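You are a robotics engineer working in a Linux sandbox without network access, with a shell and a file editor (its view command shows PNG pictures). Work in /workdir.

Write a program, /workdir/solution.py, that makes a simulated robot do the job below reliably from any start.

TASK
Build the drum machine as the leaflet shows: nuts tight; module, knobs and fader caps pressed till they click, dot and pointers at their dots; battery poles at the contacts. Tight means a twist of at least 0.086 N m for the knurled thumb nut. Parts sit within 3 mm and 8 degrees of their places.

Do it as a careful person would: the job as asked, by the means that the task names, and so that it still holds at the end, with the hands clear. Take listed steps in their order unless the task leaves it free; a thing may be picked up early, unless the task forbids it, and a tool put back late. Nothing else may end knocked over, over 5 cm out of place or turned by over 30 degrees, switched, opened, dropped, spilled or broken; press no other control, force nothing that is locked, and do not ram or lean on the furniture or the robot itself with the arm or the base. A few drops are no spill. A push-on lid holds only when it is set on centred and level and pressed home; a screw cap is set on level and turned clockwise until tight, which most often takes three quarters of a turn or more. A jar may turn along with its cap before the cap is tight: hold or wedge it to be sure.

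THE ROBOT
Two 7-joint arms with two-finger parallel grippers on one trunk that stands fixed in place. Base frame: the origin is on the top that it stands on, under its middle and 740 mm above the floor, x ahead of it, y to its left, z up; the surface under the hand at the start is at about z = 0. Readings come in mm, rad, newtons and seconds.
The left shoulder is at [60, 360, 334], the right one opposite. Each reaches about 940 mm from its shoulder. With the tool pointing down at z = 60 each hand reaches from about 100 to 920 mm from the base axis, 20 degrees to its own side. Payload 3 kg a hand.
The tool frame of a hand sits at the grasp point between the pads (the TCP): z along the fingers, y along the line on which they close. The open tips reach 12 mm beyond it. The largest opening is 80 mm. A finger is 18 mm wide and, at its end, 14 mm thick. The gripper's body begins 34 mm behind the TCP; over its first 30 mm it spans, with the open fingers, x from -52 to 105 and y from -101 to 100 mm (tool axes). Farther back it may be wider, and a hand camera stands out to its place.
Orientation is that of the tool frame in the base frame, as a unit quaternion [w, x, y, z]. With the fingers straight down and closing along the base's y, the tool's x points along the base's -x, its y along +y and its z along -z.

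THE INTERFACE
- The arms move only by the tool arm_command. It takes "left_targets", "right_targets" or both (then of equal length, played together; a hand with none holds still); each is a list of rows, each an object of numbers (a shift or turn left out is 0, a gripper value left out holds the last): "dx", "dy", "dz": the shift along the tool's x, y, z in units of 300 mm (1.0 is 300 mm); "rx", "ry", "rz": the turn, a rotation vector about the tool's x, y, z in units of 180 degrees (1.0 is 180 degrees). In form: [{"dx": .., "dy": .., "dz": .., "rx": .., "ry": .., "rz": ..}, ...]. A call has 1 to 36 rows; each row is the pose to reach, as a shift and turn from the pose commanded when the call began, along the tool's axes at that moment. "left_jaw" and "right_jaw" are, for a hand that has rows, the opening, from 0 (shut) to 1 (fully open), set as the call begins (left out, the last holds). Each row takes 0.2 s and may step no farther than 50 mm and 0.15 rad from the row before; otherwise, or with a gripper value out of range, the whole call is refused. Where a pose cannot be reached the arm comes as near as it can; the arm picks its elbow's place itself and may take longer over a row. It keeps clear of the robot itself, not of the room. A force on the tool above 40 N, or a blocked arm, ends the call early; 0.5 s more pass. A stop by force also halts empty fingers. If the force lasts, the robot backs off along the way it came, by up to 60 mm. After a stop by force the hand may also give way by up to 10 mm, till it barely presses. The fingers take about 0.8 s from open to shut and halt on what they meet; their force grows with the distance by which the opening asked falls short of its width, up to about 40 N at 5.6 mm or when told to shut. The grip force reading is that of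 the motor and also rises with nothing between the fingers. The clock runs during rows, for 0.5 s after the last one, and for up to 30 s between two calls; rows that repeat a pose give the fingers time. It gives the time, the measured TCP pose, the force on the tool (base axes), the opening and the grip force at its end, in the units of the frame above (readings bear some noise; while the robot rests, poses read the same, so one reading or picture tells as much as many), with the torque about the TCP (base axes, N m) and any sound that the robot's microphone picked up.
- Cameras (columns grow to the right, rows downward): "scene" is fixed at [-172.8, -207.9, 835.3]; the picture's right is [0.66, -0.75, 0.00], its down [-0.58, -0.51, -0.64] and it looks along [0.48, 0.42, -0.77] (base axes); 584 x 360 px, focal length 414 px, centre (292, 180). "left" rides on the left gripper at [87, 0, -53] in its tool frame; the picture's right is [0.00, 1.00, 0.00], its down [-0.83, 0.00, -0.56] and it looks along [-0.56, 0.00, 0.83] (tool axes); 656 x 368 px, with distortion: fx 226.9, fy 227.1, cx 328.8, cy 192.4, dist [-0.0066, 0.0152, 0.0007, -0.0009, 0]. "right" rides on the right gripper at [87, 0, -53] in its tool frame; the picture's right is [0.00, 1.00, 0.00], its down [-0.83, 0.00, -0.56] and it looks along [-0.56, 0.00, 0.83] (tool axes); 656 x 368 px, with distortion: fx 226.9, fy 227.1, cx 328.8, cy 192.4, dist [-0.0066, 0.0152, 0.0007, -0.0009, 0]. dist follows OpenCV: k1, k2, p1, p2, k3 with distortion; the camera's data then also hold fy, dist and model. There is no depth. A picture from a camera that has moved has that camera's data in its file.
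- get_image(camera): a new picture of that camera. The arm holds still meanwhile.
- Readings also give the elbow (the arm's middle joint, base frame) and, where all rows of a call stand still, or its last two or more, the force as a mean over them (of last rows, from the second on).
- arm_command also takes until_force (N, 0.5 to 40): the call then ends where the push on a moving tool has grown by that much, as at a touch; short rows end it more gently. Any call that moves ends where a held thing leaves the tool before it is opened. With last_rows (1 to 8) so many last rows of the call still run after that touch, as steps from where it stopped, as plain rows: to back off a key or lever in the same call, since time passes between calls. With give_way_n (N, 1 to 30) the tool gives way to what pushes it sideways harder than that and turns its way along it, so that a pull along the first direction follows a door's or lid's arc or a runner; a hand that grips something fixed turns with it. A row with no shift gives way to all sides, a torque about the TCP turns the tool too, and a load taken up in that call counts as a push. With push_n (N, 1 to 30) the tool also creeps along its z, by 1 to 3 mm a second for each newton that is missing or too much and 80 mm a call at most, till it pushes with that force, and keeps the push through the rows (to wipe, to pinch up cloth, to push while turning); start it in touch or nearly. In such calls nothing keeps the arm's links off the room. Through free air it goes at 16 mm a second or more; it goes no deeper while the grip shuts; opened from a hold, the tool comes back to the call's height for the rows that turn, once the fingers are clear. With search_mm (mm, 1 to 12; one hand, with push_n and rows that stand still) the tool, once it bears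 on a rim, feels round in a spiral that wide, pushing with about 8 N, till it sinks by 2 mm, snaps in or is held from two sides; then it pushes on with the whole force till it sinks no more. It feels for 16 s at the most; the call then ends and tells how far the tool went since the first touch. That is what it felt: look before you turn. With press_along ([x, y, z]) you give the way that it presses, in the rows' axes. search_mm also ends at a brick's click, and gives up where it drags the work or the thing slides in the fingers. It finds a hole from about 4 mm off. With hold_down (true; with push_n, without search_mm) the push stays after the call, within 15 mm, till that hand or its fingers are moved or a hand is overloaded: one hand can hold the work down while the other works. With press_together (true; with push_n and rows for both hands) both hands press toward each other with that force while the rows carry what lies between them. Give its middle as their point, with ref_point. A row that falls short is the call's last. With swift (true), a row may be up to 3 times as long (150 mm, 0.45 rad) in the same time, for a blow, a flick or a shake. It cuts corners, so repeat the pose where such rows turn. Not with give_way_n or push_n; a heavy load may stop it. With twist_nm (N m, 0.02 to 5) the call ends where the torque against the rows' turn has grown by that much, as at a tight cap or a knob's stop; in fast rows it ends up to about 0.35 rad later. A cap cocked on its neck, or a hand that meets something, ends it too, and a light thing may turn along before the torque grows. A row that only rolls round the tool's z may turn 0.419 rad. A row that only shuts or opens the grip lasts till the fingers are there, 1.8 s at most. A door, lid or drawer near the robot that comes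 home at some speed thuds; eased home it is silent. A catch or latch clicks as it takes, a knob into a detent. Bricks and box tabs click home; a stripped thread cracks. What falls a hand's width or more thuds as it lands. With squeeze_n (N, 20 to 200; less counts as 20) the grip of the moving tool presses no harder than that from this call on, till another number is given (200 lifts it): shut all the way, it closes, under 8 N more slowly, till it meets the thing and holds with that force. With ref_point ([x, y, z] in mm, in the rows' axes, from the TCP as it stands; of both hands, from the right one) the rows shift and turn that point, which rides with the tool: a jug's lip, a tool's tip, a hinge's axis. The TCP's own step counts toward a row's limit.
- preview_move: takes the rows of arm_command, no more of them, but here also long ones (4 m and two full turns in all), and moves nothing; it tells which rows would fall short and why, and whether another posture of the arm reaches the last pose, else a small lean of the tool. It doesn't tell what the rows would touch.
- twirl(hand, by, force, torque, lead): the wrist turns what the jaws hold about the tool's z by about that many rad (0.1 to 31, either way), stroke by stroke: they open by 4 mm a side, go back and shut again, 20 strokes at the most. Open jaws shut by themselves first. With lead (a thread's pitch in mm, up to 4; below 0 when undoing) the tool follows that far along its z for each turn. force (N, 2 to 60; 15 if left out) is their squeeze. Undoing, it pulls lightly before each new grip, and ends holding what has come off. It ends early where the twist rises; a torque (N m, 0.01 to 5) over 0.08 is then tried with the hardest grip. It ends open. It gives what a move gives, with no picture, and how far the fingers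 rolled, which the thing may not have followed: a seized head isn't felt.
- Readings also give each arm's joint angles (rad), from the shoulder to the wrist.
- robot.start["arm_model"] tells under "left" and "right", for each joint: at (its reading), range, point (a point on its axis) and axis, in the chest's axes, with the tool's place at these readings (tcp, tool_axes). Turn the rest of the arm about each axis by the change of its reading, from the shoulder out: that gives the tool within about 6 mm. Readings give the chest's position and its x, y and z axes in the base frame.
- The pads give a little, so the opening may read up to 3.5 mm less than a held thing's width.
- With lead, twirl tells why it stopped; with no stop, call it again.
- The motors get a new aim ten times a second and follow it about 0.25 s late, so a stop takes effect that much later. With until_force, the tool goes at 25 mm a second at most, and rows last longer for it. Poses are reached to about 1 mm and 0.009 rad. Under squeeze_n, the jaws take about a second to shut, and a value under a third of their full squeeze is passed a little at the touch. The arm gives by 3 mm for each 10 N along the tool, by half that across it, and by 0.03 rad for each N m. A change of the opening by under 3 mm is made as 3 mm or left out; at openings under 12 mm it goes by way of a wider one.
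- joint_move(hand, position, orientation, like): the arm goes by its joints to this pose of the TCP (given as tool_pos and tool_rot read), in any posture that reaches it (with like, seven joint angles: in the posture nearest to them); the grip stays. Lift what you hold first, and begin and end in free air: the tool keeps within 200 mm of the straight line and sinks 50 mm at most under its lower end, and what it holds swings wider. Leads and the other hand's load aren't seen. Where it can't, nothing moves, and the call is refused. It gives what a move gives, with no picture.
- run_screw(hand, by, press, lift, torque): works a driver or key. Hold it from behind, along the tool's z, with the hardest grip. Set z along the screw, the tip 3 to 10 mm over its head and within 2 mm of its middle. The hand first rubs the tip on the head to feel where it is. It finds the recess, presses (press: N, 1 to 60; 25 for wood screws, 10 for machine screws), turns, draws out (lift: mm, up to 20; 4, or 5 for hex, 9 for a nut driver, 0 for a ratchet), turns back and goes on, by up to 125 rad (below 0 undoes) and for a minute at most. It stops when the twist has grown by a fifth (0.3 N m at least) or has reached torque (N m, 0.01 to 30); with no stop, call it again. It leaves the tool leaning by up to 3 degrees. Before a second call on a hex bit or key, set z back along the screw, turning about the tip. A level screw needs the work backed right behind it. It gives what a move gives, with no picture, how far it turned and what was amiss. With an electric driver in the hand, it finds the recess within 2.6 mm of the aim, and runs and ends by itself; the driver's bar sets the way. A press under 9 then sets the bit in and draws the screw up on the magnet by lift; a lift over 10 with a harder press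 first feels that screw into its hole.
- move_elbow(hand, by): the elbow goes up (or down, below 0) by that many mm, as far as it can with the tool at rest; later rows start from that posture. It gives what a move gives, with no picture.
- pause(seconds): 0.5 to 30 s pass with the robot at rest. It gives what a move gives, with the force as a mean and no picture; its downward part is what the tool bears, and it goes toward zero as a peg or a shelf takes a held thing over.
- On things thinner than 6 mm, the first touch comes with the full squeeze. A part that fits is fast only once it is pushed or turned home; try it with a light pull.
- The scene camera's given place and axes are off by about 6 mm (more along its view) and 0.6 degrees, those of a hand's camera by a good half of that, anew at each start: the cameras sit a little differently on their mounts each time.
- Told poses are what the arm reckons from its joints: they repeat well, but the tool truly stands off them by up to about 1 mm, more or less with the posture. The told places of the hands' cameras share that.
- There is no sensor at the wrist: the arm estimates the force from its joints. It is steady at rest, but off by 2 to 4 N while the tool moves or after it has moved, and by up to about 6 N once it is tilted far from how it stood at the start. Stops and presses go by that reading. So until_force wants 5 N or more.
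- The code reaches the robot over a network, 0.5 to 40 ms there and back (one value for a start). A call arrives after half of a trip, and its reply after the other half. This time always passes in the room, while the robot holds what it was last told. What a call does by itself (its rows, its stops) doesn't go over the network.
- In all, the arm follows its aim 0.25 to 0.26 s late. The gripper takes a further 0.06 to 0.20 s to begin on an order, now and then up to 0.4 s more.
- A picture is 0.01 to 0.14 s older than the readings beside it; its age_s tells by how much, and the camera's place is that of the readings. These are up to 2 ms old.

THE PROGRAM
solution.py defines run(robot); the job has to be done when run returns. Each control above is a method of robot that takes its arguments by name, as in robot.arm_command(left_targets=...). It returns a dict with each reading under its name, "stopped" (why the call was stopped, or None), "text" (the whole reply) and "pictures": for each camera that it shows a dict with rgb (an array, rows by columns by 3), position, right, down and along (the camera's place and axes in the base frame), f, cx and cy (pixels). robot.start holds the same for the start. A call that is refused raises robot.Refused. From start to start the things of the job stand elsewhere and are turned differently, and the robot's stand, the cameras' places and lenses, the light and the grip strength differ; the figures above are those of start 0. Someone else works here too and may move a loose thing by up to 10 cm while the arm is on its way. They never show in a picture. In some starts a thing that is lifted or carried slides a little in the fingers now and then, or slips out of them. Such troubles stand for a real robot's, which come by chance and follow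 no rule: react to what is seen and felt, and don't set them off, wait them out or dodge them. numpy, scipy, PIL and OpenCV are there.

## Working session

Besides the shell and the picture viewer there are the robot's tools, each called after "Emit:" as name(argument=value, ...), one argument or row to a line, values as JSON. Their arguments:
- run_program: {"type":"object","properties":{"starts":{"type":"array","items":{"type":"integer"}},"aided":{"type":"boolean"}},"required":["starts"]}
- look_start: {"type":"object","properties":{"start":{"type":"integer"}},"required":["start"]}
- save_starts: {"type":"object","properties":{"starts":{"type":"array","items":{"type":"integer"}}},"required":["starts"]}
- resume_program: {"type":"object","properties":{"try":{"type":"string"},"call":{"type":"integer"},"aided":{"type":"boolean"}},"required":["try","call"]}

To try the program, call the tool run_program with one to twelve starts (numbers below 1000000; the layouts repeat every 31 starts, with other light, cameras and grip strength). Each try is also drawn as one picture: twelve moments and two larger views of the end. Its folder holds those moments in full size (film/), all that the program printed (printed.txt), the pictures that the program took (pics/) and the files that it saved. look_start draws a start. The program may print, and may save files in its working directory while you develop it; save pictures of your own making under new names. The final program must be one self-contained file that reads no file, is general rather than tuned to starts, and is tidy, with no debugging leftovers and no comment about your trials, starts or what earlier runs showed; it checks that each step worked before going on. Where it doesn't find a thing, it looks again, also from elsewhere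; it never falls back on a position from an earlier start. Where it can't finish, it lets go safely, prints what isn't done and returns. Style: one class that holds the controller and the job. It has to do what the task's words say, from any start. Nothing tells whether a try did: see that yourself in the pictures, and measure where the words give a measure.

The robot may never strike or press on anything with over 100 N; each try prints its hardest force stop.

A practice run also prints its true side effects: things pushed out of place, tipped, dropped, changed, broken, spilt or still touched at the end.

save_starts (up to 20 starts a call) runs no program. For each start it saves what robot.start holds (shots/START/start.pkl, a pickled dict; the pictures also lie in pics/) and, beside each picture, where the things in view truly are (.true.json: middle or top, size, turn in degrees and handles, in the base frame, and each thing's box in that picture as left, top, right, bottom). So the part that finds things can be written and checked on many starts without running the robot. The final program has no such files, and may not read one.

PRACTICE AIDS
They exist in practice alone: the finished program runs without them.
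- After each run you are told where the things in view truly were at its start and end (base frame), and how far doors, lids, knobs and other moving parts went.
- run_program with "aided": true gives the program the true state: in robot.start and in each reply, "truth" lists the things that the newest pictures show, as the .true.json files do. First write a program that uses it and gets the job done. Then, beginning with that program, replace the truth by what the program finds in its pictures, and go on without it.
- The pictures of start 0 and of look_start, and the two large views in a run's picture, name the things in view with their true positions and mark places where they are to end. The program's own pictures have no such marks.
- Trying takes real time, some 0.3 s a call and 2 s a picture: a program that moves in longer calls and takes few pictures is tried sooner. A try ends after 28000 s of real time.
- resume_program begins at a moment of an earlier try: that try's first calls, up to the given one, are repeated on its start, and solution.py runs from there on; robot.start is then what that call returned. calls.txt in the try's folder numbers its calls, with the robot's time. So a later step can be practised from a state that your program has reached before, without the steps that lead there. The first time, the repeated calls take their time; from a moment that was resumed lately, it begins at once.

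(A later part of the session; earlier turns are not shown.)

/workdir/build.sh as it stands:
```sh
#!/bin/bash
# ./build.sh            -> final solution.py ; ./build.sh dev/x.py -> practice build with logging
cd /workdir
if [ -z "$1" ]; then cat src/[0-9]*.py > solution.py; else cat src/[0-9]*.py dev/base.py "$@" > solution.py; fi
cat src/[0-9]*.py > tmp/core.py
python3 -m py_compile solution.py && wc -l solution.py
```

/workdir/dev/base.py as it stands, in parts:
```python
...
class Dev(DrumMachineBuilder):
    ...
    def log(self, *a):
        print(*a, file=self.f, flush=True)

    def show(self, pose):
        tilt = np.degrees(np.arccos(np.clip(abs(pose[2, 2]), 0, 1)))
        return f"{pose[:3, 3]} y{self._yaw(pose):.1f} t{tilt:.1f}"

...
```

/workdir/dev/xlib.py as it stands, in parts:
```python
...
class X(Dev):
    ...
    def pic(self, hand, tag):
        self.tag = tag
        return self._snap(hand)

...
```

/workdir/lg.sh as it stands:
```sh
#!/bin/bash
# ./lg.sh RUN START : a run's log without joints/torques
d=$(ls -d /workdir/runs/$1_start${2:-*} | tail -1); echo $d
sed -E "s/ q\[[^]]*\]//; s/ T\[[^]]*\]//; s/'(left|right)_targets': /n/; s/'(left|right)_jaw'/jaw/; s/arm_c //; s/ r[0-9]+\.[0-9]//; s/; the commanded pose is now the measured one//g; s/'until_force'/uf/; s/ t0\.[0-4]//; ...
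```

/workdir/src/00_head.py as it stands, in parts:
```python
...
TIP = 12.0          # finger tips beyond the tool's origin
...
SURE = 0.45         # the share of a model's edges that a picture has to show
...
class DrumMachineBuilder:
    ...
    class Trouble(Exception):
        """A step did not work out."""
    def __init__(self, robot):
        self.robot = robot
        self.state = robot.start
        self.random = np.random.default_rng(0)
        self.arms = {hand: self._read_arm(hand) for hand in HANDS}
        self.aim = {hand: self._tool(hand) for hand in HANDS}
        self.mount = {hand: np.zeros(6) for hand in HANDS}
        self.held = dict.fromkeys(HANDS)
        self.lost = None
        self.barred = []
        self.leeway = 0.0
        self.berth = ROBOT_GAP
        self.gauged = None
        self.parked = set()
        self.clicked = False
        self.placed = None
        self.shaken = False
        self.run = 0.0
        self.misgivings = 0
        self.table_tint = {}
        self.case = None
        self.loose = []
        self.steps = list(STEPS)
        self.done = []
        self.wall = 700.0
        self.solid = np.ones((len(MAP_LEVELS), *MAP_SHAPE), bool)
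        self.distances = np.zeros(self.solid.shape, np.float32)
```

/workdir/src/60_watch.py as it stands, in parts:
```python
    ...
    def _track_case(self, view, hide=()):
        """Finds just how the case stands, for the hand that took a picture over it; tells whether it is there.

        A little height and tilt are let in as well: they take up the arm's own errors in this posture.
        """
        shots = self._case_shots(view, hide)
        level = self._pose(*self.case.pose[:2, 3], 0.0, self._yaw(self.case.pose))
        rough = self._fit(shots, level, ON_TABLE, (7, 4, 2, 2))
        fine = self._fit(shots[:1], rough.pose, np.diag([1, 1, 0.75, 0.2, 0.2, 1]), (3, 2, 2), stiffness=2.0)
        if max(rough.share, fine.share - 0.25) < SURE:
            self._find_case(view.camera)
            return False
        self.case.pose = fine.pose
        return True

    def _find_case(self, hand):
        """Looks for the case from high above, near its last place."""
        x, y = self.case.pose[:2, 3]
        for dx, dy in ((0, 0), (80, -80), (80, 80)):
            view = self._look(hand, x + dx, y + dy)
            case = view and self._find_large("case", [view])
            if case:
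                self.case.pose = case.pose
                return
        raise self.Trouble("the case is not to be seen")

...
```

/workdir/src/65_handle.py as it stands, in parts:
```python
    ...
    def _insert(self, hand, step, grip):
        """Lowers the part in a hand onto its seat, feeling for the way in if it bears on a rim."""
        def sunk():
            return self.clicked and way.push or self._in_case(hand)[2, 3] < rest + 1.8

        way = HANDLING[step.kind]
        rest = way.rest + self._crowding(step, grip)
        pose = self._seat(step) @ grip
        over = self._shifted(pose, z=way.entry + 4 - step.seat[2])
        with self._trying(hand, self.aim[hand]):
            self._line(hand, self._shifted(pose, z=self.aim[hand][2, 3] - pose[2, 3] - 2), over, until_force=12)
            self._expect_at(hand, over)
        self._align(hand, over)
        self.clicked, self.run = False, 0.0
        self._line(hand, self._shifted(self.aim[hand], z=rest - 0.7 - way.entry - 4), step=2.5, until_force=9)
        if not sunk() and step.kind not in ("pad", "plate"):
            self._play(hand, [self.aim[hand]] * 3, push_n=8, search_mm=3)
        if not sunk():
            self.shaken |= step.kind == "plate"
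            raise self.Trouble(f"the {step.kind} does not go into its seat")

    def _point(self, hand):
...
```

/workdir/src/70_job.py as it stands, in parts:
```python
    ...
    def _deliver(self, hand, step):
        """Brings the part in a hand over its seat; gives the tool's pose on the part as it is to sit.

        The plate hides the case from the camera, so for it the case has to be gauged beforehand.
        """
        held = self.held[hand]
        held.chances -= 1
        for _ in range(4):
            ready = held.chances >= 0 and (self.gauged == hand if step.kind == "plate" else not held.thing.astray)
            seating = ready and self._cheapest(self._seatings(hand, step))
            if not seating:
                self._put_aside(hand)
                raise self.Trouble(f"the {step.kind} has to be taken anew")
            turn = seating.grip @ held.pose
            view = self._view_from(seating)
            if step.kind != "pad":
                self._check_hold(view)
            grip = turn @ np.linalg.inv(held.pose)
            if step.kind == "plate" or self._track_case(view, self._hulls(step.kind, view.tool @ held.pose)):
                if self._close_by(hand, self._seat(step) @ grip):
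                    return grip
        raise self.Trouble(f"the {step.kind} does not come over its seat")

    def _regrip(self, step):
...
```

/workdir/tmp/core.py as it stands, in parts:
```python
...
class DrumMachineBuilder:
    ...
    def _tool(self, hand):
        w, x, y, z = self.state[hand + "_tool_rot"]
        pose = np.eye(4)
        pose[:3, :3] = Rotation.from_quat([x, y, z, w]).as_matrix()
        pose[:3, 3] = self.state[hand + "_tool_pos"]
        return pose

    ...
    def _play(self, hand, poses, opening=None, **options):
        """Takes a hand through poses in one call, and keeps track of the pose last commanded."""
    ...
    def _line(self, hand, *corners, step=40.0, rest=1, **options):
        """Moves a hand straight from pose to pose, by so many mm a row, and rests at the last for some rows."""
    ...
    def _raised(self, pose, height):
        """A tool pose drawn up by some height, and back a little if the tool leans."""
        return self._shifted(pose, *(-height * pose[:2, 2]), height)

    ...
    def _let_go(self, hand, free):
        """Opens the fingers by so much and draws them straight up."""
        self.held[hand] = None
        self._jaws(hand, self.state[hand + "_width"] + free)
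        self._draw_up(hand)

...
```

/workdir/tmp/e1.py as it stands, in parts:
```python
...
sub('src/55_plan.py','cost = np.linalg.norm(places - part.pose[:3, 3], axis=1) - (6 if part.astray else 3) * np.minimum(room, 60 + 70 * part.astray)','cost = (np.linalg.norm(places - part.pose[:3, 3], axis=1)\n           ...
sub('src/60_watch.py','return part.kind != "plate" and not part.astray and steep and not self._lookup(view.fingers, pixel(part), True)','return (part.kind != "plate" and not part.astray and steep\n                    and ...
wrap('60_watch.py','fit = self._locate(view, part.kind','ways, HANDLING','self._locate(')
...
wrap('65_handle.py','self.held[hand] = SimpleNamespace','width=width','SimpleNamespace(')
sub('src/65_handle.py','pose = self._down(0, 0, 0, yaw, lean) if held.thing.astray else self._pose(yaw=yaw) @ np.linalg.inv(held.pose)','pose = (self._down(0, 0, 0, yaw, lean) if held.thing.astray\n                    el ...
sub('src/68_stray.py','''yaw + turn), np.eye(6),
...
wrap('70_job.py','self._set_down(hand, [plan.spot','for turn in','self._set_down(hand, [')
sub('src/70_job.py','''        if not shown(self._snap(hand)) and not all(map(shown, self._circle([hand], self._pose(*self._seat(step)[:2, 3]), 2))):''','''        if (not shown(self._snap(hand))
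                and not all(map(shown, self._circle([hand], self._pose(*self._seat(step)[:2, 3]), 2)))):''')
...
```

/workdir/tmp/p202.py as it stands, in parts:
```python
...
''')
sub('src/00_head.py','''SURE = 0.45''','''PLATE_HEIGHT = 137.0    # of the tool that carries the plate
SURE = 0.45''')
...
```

View /workdir/tmp/a.png

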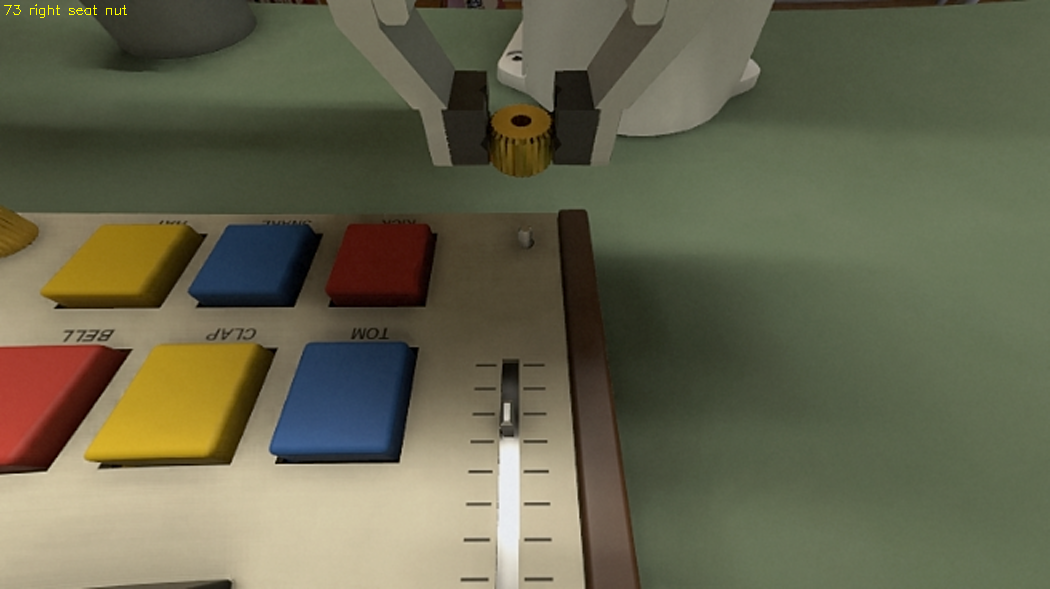

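```bash
cd /workdir; ./lg.sh 055 1014 > tmp/l.txt; grep -n "40 N\|blocked" tmp/l.txt | cut -c1-250; a=$(grep -n "#106 " tmp/l.txt | head -1 | cut -d: -f1); sed -n "$((a-14)),$((a+10))p" tmp/l.txt | cut -c1-200; grep "#106 " runs/055_start1014/log.txt; grep "#105 " runs/055_start1014/log.txt;  ./lg.sh 055 1022 > tmp/l2.txt; a=$(grep -n "#172 " tmp/l2.txt | head -1 | cut -d: -f1); sed -n "$((a-12)),$((a+14))p" tmp/l2.txt | cut -c1-200; grep "#17[12] " runs/055_start1022/log.txt
```

```text
165: #106 r {'push_n': 8, 'search_mm': 3, n3} -> [311.3 112.2 40.1] y22.7 F[-0.7, -1.2, 1.4] w25.0 g41.5 t198 STOP stopped in row 3 (right hand): the force on the tool passed its limit at 40 N the right tool went since the first touch: [-2.1, -1.1, 0
751: #437 l {'push_n': 8, 'search_mm': 3, n3} -> [321.4 232.1 64.9] y-97.1 F[-0.6, 0.1, 1.9] w16.4 g41.2 t865 STOP stopped in row 3 (left hand): the arm was blocked (arm near the robot's body)| stopped in row 3 (left hand): the arm was blocked (arm n
997: #563 l {uf: 9, n8} -> [242.8 45.4 68.8] y150.8 F[0.7, 1.2, 1.4] w17.9 g42.3 t1103 STOP stopped in row 4 (left hand): the force on the tool passed its limit at 40 N| stopped in row 4 (left hand): the force on the tool passed its limit at 40 N (th
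 fit 2 2 [459.37 143.45 0.71] y-173.9 d [-0.16 -0.04 0.28 0. 0. 0. ] 46 0.79
 HELD [-0.28 0.48 21.49] y180.0
 #99 r {n2} -> [459.9 143.4 97.4] y6.1 F[-1.2, 0.0, -1.4] w25.0 g41.9 t180 
 #100 joint l {} -> [308.5 779.3 680.6] y54.4 t6.9 F[-0.7, -0.6, 0.9] w21.8 g0.0 t181 
 #101 joint r {} -> [311.8 112.4 97.1] y22.7 F[-1.8, 0.2, -0.4] w25.0 g41.8 t182 
 #102 r {n1} -> [312.2 112.5 96.9] y22.7 F[-1.5, 0.3, -0.2] w25.0 g42.0 t183 
 #103 pic 29 right seat battery
 fit 2 2 [311.72 113.04 75.48] y-157.2 d [-0.08 0.18 0.58 0. 0. 0. ] 52 0.88
 HOLD battery [-0.08 0.18 0.08 -0. 0. -0. ] True
 fit 2 3 [271.15 127.56 0. ] y-156.8 d [1.32 0.29 0. 0. 0. 0.35] 179 0.88
 fit 1 6 [271.14 127.55 0.15] y-156.8 d [-0.02 -0.01 0.15 0.04 0.06 -0. ] 154 0.87
 #104 r {uf: 12, n4} -> [313.5 113.4 53.3] y23.2 F[-1.8, -0.6, -0.3] w25.0 g41.3 t186 
 ALIGNED [0.24 0.09 0.21 -0.02 0.17 0.02]
 #105 r {uf: 9, n7} -> [313.5 113.7 46.2] y23.2 F[-1.5, -0.3, -0.1] w25.0 g42.0 t187 STOP stopped in row 5 (right hand): TOUCH 
 #106 r {'push_n': 8, 'search_mm': 3, n3} -> [311.3 112.2 40.1] y22.7 F[-0.7, -1.2, 1.4] w25.0 g41.5 t198 STOP stopped in row 3 (right hand): the force on the tool passed its limit at 40 N the right t
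 INSERTED battery foot-rest 0.6 off [-2.44 -1.29 0.59 -0.19 -0.33 -0.47]
 #107 r {n1, jaw: 28.8} -> [311.3 113.1 40.3] y22.5 F[-1.1, -0.5, 0.2] w29.2 g0.1 t200
 #108 r {n4} -> [311.5 113. 96.8] y22.5 F[-1.2, -1.3, -1.3] w29.2 g0.1 t201
 #109 pic 30 right verify battery
 fit 2 3 [270.42 127.29 0. ] y-157.1 d [-0.72 -0.26 0. 0. 0. -0.33] 208 0.9
 fit 1 6 [270.39 127.28 0.13] y-157.1 d [-0.03 -0.01 0.13 0.02 0.07 0.01] 168 0.88
 fit 2 3 [312.12 114.16 16.96] y-157.2 d [-0.07 0.17 -1.11 -0. 0. -0.1 ] 83 0.75
 ONSEAT battery [-0.26 0.63 -1.11 -0. 0. -0.1 ]
 TRUTH drum machine case [270.0, 127.0, 26.0] -157.0 0 [0.0, 52.0]
 TRUTH square battery [310.0, 113.0, 27.0] -157.0 0 [18.0, 35.0]
  #106 arm_c r {'push_n': 8, 'search_mm': 3, 'right_targets': 3} -> [311.3 112.2  40.1] y22.7 t0.2 F[-0.7, -1.2, 1.4] T[-0.13, -0.27, 0.04] w25.0 g41.5 q[ 1.05  0.5   0.03  2.25 -0.04  0.4   0.71] t198 r15.7 STOP stopped in row 3 (right hand): the force on the tool passed its limit at 40 N (the readings are from after the stop); the commanded pose is now the measured one the right tool went since the first touch: [-2.1, -1.1, 0.1] | stops so far: 1, the hardest at 40 N | stopped in row 3 (right hand): the force on the tool passed its limit at 40 N (the readings are from after the stop); the commanded pose is now the measured one
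  #105 arm_c r {'until_force': 9, 'right_targets': 7} -> [313.5 113.7  46.2] y23.2 t0.1 F[-1.5, -0.3, -0.1] T[-0.07, -0.09, 0.12] w25.0 g42.0 q[ 1.05  0.49  0.03  2.24 -0.03  0.41  0.69] t187 r1.9 STOP stopped in row 5 (right hand): the force on the tool changed by as much as was asked; the commanded pose now lies on the row's line, as far along as the tool got stopped in row 5 (right hand): the force on the tool changed by as much as was asked; the commanded pose now lies on the row's line, as far along as the tool got
 #164 l {n2} -> [340.1 -178.5 97.6] y-133.3 F[1.4, -0.2, 0.6] w28.5 g29.1 t256 
 #165 joint l {} -> [251.8 96.5 97.7] y-92.4 t0.5 F[-0.1, -0.9, -1.7] w27.7 g29.6 t258 
 #166 l {n1} -> [252.1 96.6 97.9] y-91.9 F[0.0, -1.2, -1.1] w27.7 g30.3 t259 
 #167 pic 39 left seat pad
 fit 2 3 [314.4 51.41 0. ] y-92.0 d [0.2 -0.25 0. 0. 0. 0.05] 229 0.85
 fit 1 6 [314.23 51.63 0.12] y-91.9 d [-0.17 0.22 0.12 -0.02 -0.02 0.04] 139 0.89
 #168 l {uf: 12, n3} -> [252.1 96.5 64.2] y-91.9 F[0.9, -0.8, 1.4] w27.7 g29.9 t261 
 #169 l {n3} -> [252.1 96.3 64. ] y-91.9 F[-0.4, -0.7, -0.9] w27.7 g30.3 t262 
 #170 l {n3} -> [251.6 96.2 63.8] y-91.9 F[-0.1, -0.3, 0.4] w27.7 g29.8 t263 
 ALIGNED [0.17 0.04 -0.21 0.08 -0.13 -0.05]
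 #171 l {uf: 9, n4} -> [251.8 96.7 58.3] y-91.9 F[-0.1, -0.3, 0.6] w27.7 g29.8 t264 
 INSERTED pad foot-rest 1.2 off [0.03 0.46 6.71 -0.08 0.13 0.05]
 #172 l {n1, jaw: 32.7} -> [251.7 96.9 58.5] y-91.9 F[-1.5, -1.4, 0.2] w36.9 g0.0 t265 STOP stopped in row 1 (left hand): the force on the tool passed its limit at 40 N| stopped in row 1 (left hand): 
 #173 l {n3} -> [252.3 97. 96.3] y-91.9 F[-0.4, -0.4, 0.1] w36.9 g0.1 t267
 #174 pic 40 left verify pad
 fit 2 3 [314.43 51.32 0. ] y-91.9 d [0.2 -0.31 0. 0. 0. 0.07] 239 0.84
 fit 1 6 [314.17 51.68 0.3 ] y-91.9 d [-0.26 0.36 0.3 -0.05 0.01 -0.06] 154 0.9
 fit 1 3 [252.01 95.15 31.28] y-91.9 t8.9 d [0.43 0.9 0. -0. 0. 0.05] 21 0.33
 fit 1 3 [255.58 96.37 31.27] y-1.9 t9.0 d [1.31 -0.39 0. 0. -0. -0.01] 14 0.22
 fit 1 3 [251.51 99.75 31.27] y88.0 t9.1 d [-0.25 0.3 0. -0. 0. -0.1 ] 37 0.58
 fit 1 3 [250.1 96.28 31.27] y177.9 t9.0 d [1.02 -0.66 0. 0. -0. -0.12] 23 0.36
 fit 1 3 [251.54 97.5 28.27] y-92.2 d [-0.13 0.65 0. 0. -0. -0.25] 63 0.98
 ONSEAT pad [-0.13 0.65 0. 0. -0. -0.25]
 TRUTH drum machine case [314.0, 51.0, 26.0] -92.0 0 [0.0, 52.0]
 TRUTH red drum pad [252.0, 96.0, 37.0] 178.0 0 [28.0, 46.0]
STEP 6 pad blue t267 real 394 call 174
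 HOVER left [281.08 -225. -0. ] y54.0 grip [0. 0. 23.] y180.0 t0.0 w 42 cost 0.2
  #171 arm_c l {'until_force': 9, 'left_targets': 4} -> [251.8  96.7  58.3] y-91.9 t0.3 F[-0.1, -0.3, 0.6] T[-0.21, -0.15, 0.02] w27.7 g29.8 q[-0.93  0.11 -0.02  2.93 -0.03  0.11  0.69] t264 r2.0  
  #172 arm_c l {'left_targets': 1, 'left_jaw': 32.7} -> [251.7  96.9  58.5] y-91.9 t0.2 F[-1.5, -1.4, 0.2] T[0.05, -0.28, -0.05] w36.9 g0.0 q[-0.94  0.11 -0.    2.93 -0.01  0.1   0.67] t265 r1.5 STOP stopped in row 1 (left hand): the force on the tool passed its limit at 40 N (the readings are from after the stop); the commanded pose is now the measured one stops so far: 1, the hardest at 40 N | stopped in row 1 (left hand): the force on the tool passed its limit at 40 N (the readings are from after the stop); the commanded pose is now the measured one
```

```bash
cd /workdir; cp -r src tmp/src_v2; cat > tmp/p1.py <<'EOF'
import sys; sys.path.insert(0,'/workdir/tmp')
import os; os.chdir('/workdir')
def sub(f,a,b):
    s=open(f).read(); assert s.count(a)==1,(f,a,s.count(a)); open(f,'w').write(s.replace(a,b))
sub('src/65_handle.py','''        if not sunk() and step.kind not in ("pad", "plate"):
            self._play(hand, [self.aim[hand]] * 3, push_n=8, search_mm=3)
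        if not sunk():
            self.shaken |= step.kind == "plate"
            raise self.Trouble(f"the {step.kind} does not go into its seat")
''','''        seated = sunk()
        if not seated and step.kind not in ("pad", "plate"):
            self._play(hand, [self.aim[hand]] * 3, push_n=8, search_mm=3)
            low = self._tool(hand)[2, 3] - TIP - way.tips < rest + 1.2
            seated = low or sunk() or step.kind == "nut" and self._caught(hand)
        if not seated:
            self.shaken |= step.kind == "plate"
            raise self.Trouble(f"the {step.kind} does not go into its seat")

    def _caught(self, hand):
        """Whether the part in a hand holds on to its seat at a light pull, which is then taken off again."""
        pose = self.aim[hand]
        caught = self._line(hand, self._raised(pose, 6), step=3, rest=3)[hand + "_force"][2] < -6
        if caught:
            self._line(hand, pose, step=3)
        return caught
''')
sub('src/60_watch.py','''        A little height and tilt are let in as well: they take up the arm's own errors in this posture.
        """
''','''        A little height and tilt are let in as well: they take up the arm's own errors in this posture.
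        Such a loose fit has to show more of the edges, unless the case has only just been found from above.
        """
        margin, self.refound = 0.0 if self.refound else 0.25, False
''')
sub('src/60_watch.py','''fine.share - 0.25) < SURE''','''fine.share - margin) < SURE''')
sub('src/60_watch.py','''                self.case.pose = case.pose
                return
''','''                self.case.pose, self.refound = case.pose, True
                return
''')
sub('src/00_head.py','''        self.case = None
''','''        self.case = None
        self.refound = False
''')
sub('src/70_job.py','''                    return grip
        raise self.Trouble(f"the {step.kind} does not come over its seat")''','''                    return grip
        self.barred.append(seating)
        raise self.Trouble(f"the {step.kind} does not come over its seat")''')
EOF
python3 tmp/p1.py; grep -n "_find_case\|_track_case" src/*.py dev/base.py dev/full.py; cat dev/xlib.py | head -40; cat dev/base.py; sed -n 420,426p runs/055_start1012/calls.txt | cut -c1-200
```

```text
src/60_watch.py:122:    def _track_case(self, view, hide=()):
src/60_watch.py:134:            self._find_case(view.camera)
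src/60_watch.py:139:    def _find_case(self, hand):
src/70_job.py:45:        return self._track_case(view) and self._close_by(seating.hand, self._seat(step) @ seating.grip) and view
src/70_job.py:51:            if self._track_case(view):
src/70_job.py:76:            if step.kind == "plate" or self._track_case(view, self._hulls(step.kind, view.tool @ held.pose)):
src/70_job.py:123:            return (step.kind == "plate" or self._track_case(view)) and self._sits(view, step)


PL = np.eye(6)[[0, 1, 5]]
XY = np.eye(6)[[0, 1]]


class X(Dev):
    def go(self, hand, pose):
        qs = self._solve(hand, pose)
        cost = self._strain(hand, qs) + 0.05 * np.abs(qs - self._joints(hand)).sum(1)
        return self._swing(hand, pose, qs[cost.argmin()])

    def true(self, name, k=0):
        t = [t for t in self.truth if name in t['name']][k]
        return self._pose(t['centre'][0], t['centre'][1], 0, t['yaw'])

    def logtruth(self, *names):
        for t in self.truth or []:
            if any(n in t['name'] for n in names):
                self.log('    TRUTH', t['name'], t['centre'], t['yaw'], t['tilt'], t['foot_top_z'])

    def pic(self, hand, tag):
        self.tag = tag
        return self._snap(hand)

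    def calib(self, hand, case, yaws):
        E = self._board_edges(); shots = []
        for yaw, z in yaws:
            self.go(hand, self._down(case[0, 3], case[1, 3], z, yaw))
            v = self.pic(hand, 'calib'); shots.append((v, v.rgb[..., 0].copy(), lambda p: E, self._finger_mask(v)))
        f = self._fit(shots, case, PL, [8, 6, 4, 3, 2, 2], np.zeros(6))
        self.mount[hand], self.case = f.mount, f.pose
        self.log('CAL', hand, self.show(f.pose), f.mount.tolist(), f.share)

    def fitpart(self, v, kind, pose, free=PL, reaches=(5, 3, 2)):
        g = self._fit([self._part_shot(v, kind)], pose, free, reaches)
        self.log('FIT', kind, self.show(g.pose), g.matched, round(g.share, 2))
        return g.pose

    def fitcase(self, v, hide=()):


import pickle, time, traceback
np.set_printoptions(precision=2, suppress=True, linewidth=220)


class Spy:
    def __init__(self, robot):
        self.inner = robot

    def __getattr__(self, name):
        return getattr(self.inner, name)

    def get_image(self, **k):
        self.last = self.inner.get_image(**k)
        return self.last


class Dev(DrumMachineBuilder):
    def __init__(self, robot):
        self.f = open('log.txt', 'w'); self.pics = []; self.tag = ''; self.t0 = time.time(); self.ncall = 0
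        self.truth = robot.start.get('truth')
        super().__init__(Spy(robot))

    def log(self, *a):
        print(*a, file=self.f, flush=True)

    def show(self, pose):
        tilt = np.degrees(np.arccos(np.clip(abs(pose[2, 2]), 0, 1)))
        return f"{pose[:3, 3]} y{self._yaw(pose):.1f} t{tilt:.1f}"

    def _call(self, control, **arguments):
        t = time.time()
        hand = arguments.get('hand') or ('left' if 'left_targets' in arguments else 'right')
        opts = {k: (len(v) if k.endswith('targets') else (round(v * 80, 1) if k.endswith('jaw') else v)) for k, v in arguments.items() if k not in ('hand', 'orientation', 'like', 'position')}
        try:
            r = super()._call(control, **arguments)
        except self.Trouble as e:
            self.log('   REFUSED', control, opts, e, *(('to', np.array(arguments['position']), 'q', np.array(arguments['like']) * self.arms[hand].signs, 'from', self._joints(hand), 'other', self._joints(self._other(hand))) if control == 'joint_move' else ())); raise
        self.ncall += 1
        extra = ' | '.join(l for l in r['text'].split('\n') if not l.startswith(('left_', 'right_', 'chest', 'clock', 'left joints', 'right joints', 'truth')))
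        self.log(f"  #{self.ncall} {control[:5]} {hand[0]} {opts} -> {self.show(self._tool(hand))} F{r[hand+'_force']} T{r[hand+'_torque']} w{r[hand+'_width']} g{r[hand+'_grip_force']} q{self._joints(hand)} t{r['clock']:.0f} r{time.time()-t:.1f}", ('STOP ' + str(r['stopped'])) if r['stopped'] else '', extra)
        return r

    def _snap(self, camera):
        view = super()._snap(camera)
        self.ncall += 1
        self.truth = self.robot.last.get('truth')
        keep = SimpleNamespace(**{k: v for k, v in vars(view).items() if k not in ('rgb', 'light')}); keep.tag = self.tag; keep.truth = self.truth
        keep.mount = self.mount[camera].copy(); keep.case = None
        keep.joints = {h: self._joints(h) for h in HANDS}; keep.tools = {h: self._tool(h) for h in HANDS}
        view.index = keep.index = len(self.pics)
        self.log(f"  #{self.ncall} pic {len(self.pics)} {camera} {self.tag}")
        self.pics.append(keep)
        if len(self.pics) % 25 == 0: self.save()
        return view

    def save(self):
        pickle.dump(self.pics, open('meta.pkl', 'wb'))

    def main(self):
        self.build()


def run(robot):
    job = JOB(robot)
    try:
        job.main()
    except Exception:
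        job.log(traceback.format_exc()); print(traceback.format_exc()[-120:])
    finally:
        job.log('real time', round(time.time() - job.t0), 'cpu', round(time.process_time()), 'calls', job.ncall)
        job.save()


JOB = Dev
420 781.8 s arm_command
421 783.0 s arm_command
422 784.5 s arm_command
423 790.2 s arm_command
424 791.3 s arm_command
425 792.3 s joint_move
426 793.0 s arm_command
```

```bash
cd /workdir; cat > dev/e40.py <<'EOF'


class E(X):
    def main(self):
        h = 'right'
        self.log('start', self.show(self._tool(h)), self.state[h + '_force'])
        self.log('caught', self._caught(h))
        self.log('caught', self._caught(h))
        self._let_go(h, 9.0)
        self.pic(h, 'end')


JOB = E
EOF
./build.sh dev/xlib.py dev/e40.py
```

```text
2457 solution.py
```

Emit:
resume_program(
  try="055_start1012",
  call=423,
)

```text
start 1012: the program ran to its end; ended at 799 s after 7 calls; force stops 0; side effects: none; picture: runs/056_start1012/film.png
truly, at the start (base frame, mm): drum machine case middle [276.0, 21.0, 26.0], turned -177.0 degrees; square battery middle [475.0, 206.0, 9.0], turned 110.0 degrees; red drum pad middle [168.0, -211.0, 9.0], turned 89.0 degrees; blue drum pad middle [556.0, -331.0, 9.0], turned -57.0 degrees; yellow drum pad middle [215.0, -155.0, 9.0], turned 173.0 degrees; blue drum pad middle [251.0, -279.0, 9.0], turned -127.0 degrees; yellow drum pad middle [476.0, -271.0, 9.0], turned -95.0 degrees; red drum pad middle [449.0, 73.0, 9.0], turned 112.0 degrees; face plate middle [322.0, 308.0, 9.0], turned 6.0 degrees; sound module middle [556.0, 284.0, 8.0], turned 173.0 degrees; knurled thumb nut middle [327.0, -264.0, 6.0], turned 4.0 degrees; knurled thumb nut middle [387.0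, -220.0, 6.0], turned 102.0 degrees; knurled thumb nut middle [421.0, -268.0, 6.0], turned -57.0 degrees; knurled thumb nut middle [197.0, -358.0, 6.0], turned 107.0 degrees; black pointer knob middle [391.0, -118.0, 9.0], turned 143.0 degrees; teal pointer knob middle [330.0, -352.0, 9.0], turned -19.0 degrees
truly, at the end (base frame, mm): drum machine case middle [274.0, 21.0, 26.0], turned -178.0 degrees; red drum pad middle [314.0, 87.0, 37.0], turned 92.0 degrees; blue drum pad middle [271.0, 85.0, 37.0], turned 3.0 degrees; yellow drum pad middle [273.0, 39.0, 37.0], turned -88.0 degrees; blue drum pad middle [316.0, 41.0, 37.0], turned -87.0 degrees; yellow drum pad middle [229.0, 83.0, 37.0], turned -88.0 degrees; red drum pad middle [230.0, 37.0, 37.0], turned 92.0 degrees; face plate middle [274.0, 22.0, 45.0], turned -178.0 degrees; sound module middle [229.0, -9.0, 25.0], turned -177.0 degrees; knurled thumb nut middle [185.0, -57.0, 45.0], turned -20.0 degrees; knurled thumb nut middle [179.0, 92.0, 45.0], turned -152.0 degrees; knurled thumb nut middle [369.0, -50.0, 45.0], turned -52.0 degrees; knurled thumb nut middle [363.0, 100.0, 50.0], turned -110.0 degrees; black pointer knob middle [391.0, -118.0, 9.0], turned 143.0 degrees; teal pointer knob middle [330.0, -352.0, 9.0], turned -19.0 degrees; black pointer knob middle [368.0, -264.0, 9.0], turned -134.0 degrees
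```

```bash
cd /workdir; ./lg.sh 056 1012 | cut -c1-200
```

```text
/workdir/runs/056_start1012
start [362.4 99.2 58.3] y-147.2 t0.7 [-2.3, -1.3, 0.6]
 #1 r {n6} -> [361.7 99.4 60.8] y-147.2 t0.6 F[-3.6, -2.9, -11.0] w16.5 g41.8 t792 
 #2 r {n4} -> [362. 100.1 58.5] y-147.2 t0.6 F[-4.8, -3.5, -3.8] w16.5 g42.4 t793 
caught True
 #3 r {n6} -> [361.7 99.5 60.7] y-147.2 t0.8 F[-2.6, -0.4, -10.8] w16.5 g41.5 t795 
 #4 r {n4} -> [362. 100. 58.4] y-147.2 t0.6 F[-3.9, -3.4, -3.7] w16.5 g41.9 t796 
caught True
 #5 r {n1, jaw: 25.5} -> [362.2 100.2 58.6] y-147.2 t0.8 F[-3.1, 0.2, -0.6] w25.4 g0.0 t798 
 #6 r {n3} -> [362. 100. 97.2] y-147.2 t0.8 F[-2.0, -0.1, -1.8] w25.4 g0.0 t799 
 #7 pic 0 right end
real time 28 cpu 1 calls 7
```

```bash
cd /workdir; ./build.sh; cp solution.py tmp/final_v3.py; awk 'length>120' solution.py | wc -l; grep -n "open(\|pickle\|truth\|print(\|import " solution.py; python3 -m pyflakes solution.py 2>&1 | head; grep -n -i "start [0-9]\|trial\|run [0-9]\|debug\|TODO" solution.py; tail -8 solution.py
```

```text
2272 solution.py
0
7:from contextlib import contextmanager, suppress
8:from itertools import product
9:from types import SimpleNamespace
11:import cv2
12:import numpy as np
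13:from scipy import ndimage
14:from scipy.optimize import least_squares
15:from scipy.sparse.csgraph import shortest_path
16:from scipy.spatial.transform import Rotation
2158:        print(f"Not sure: {reason}.")
2263:            print(f"Stopped: {trouble}.")
2264:            print("Not done:", ", ".join(f"{step.colour} {step.kind}" for step in self._undone()))
2268:            print(f"The hands could not be taken away: {trouble}.")
python3.13: No module named pyflakes
        try:
            self._complete(self._withdraw)
        except Exception as trouble:
            print(f"The hands could not be taken away: {trouble}.")


def run(robot):
    DrumMachineBuilder(robot).build()
```

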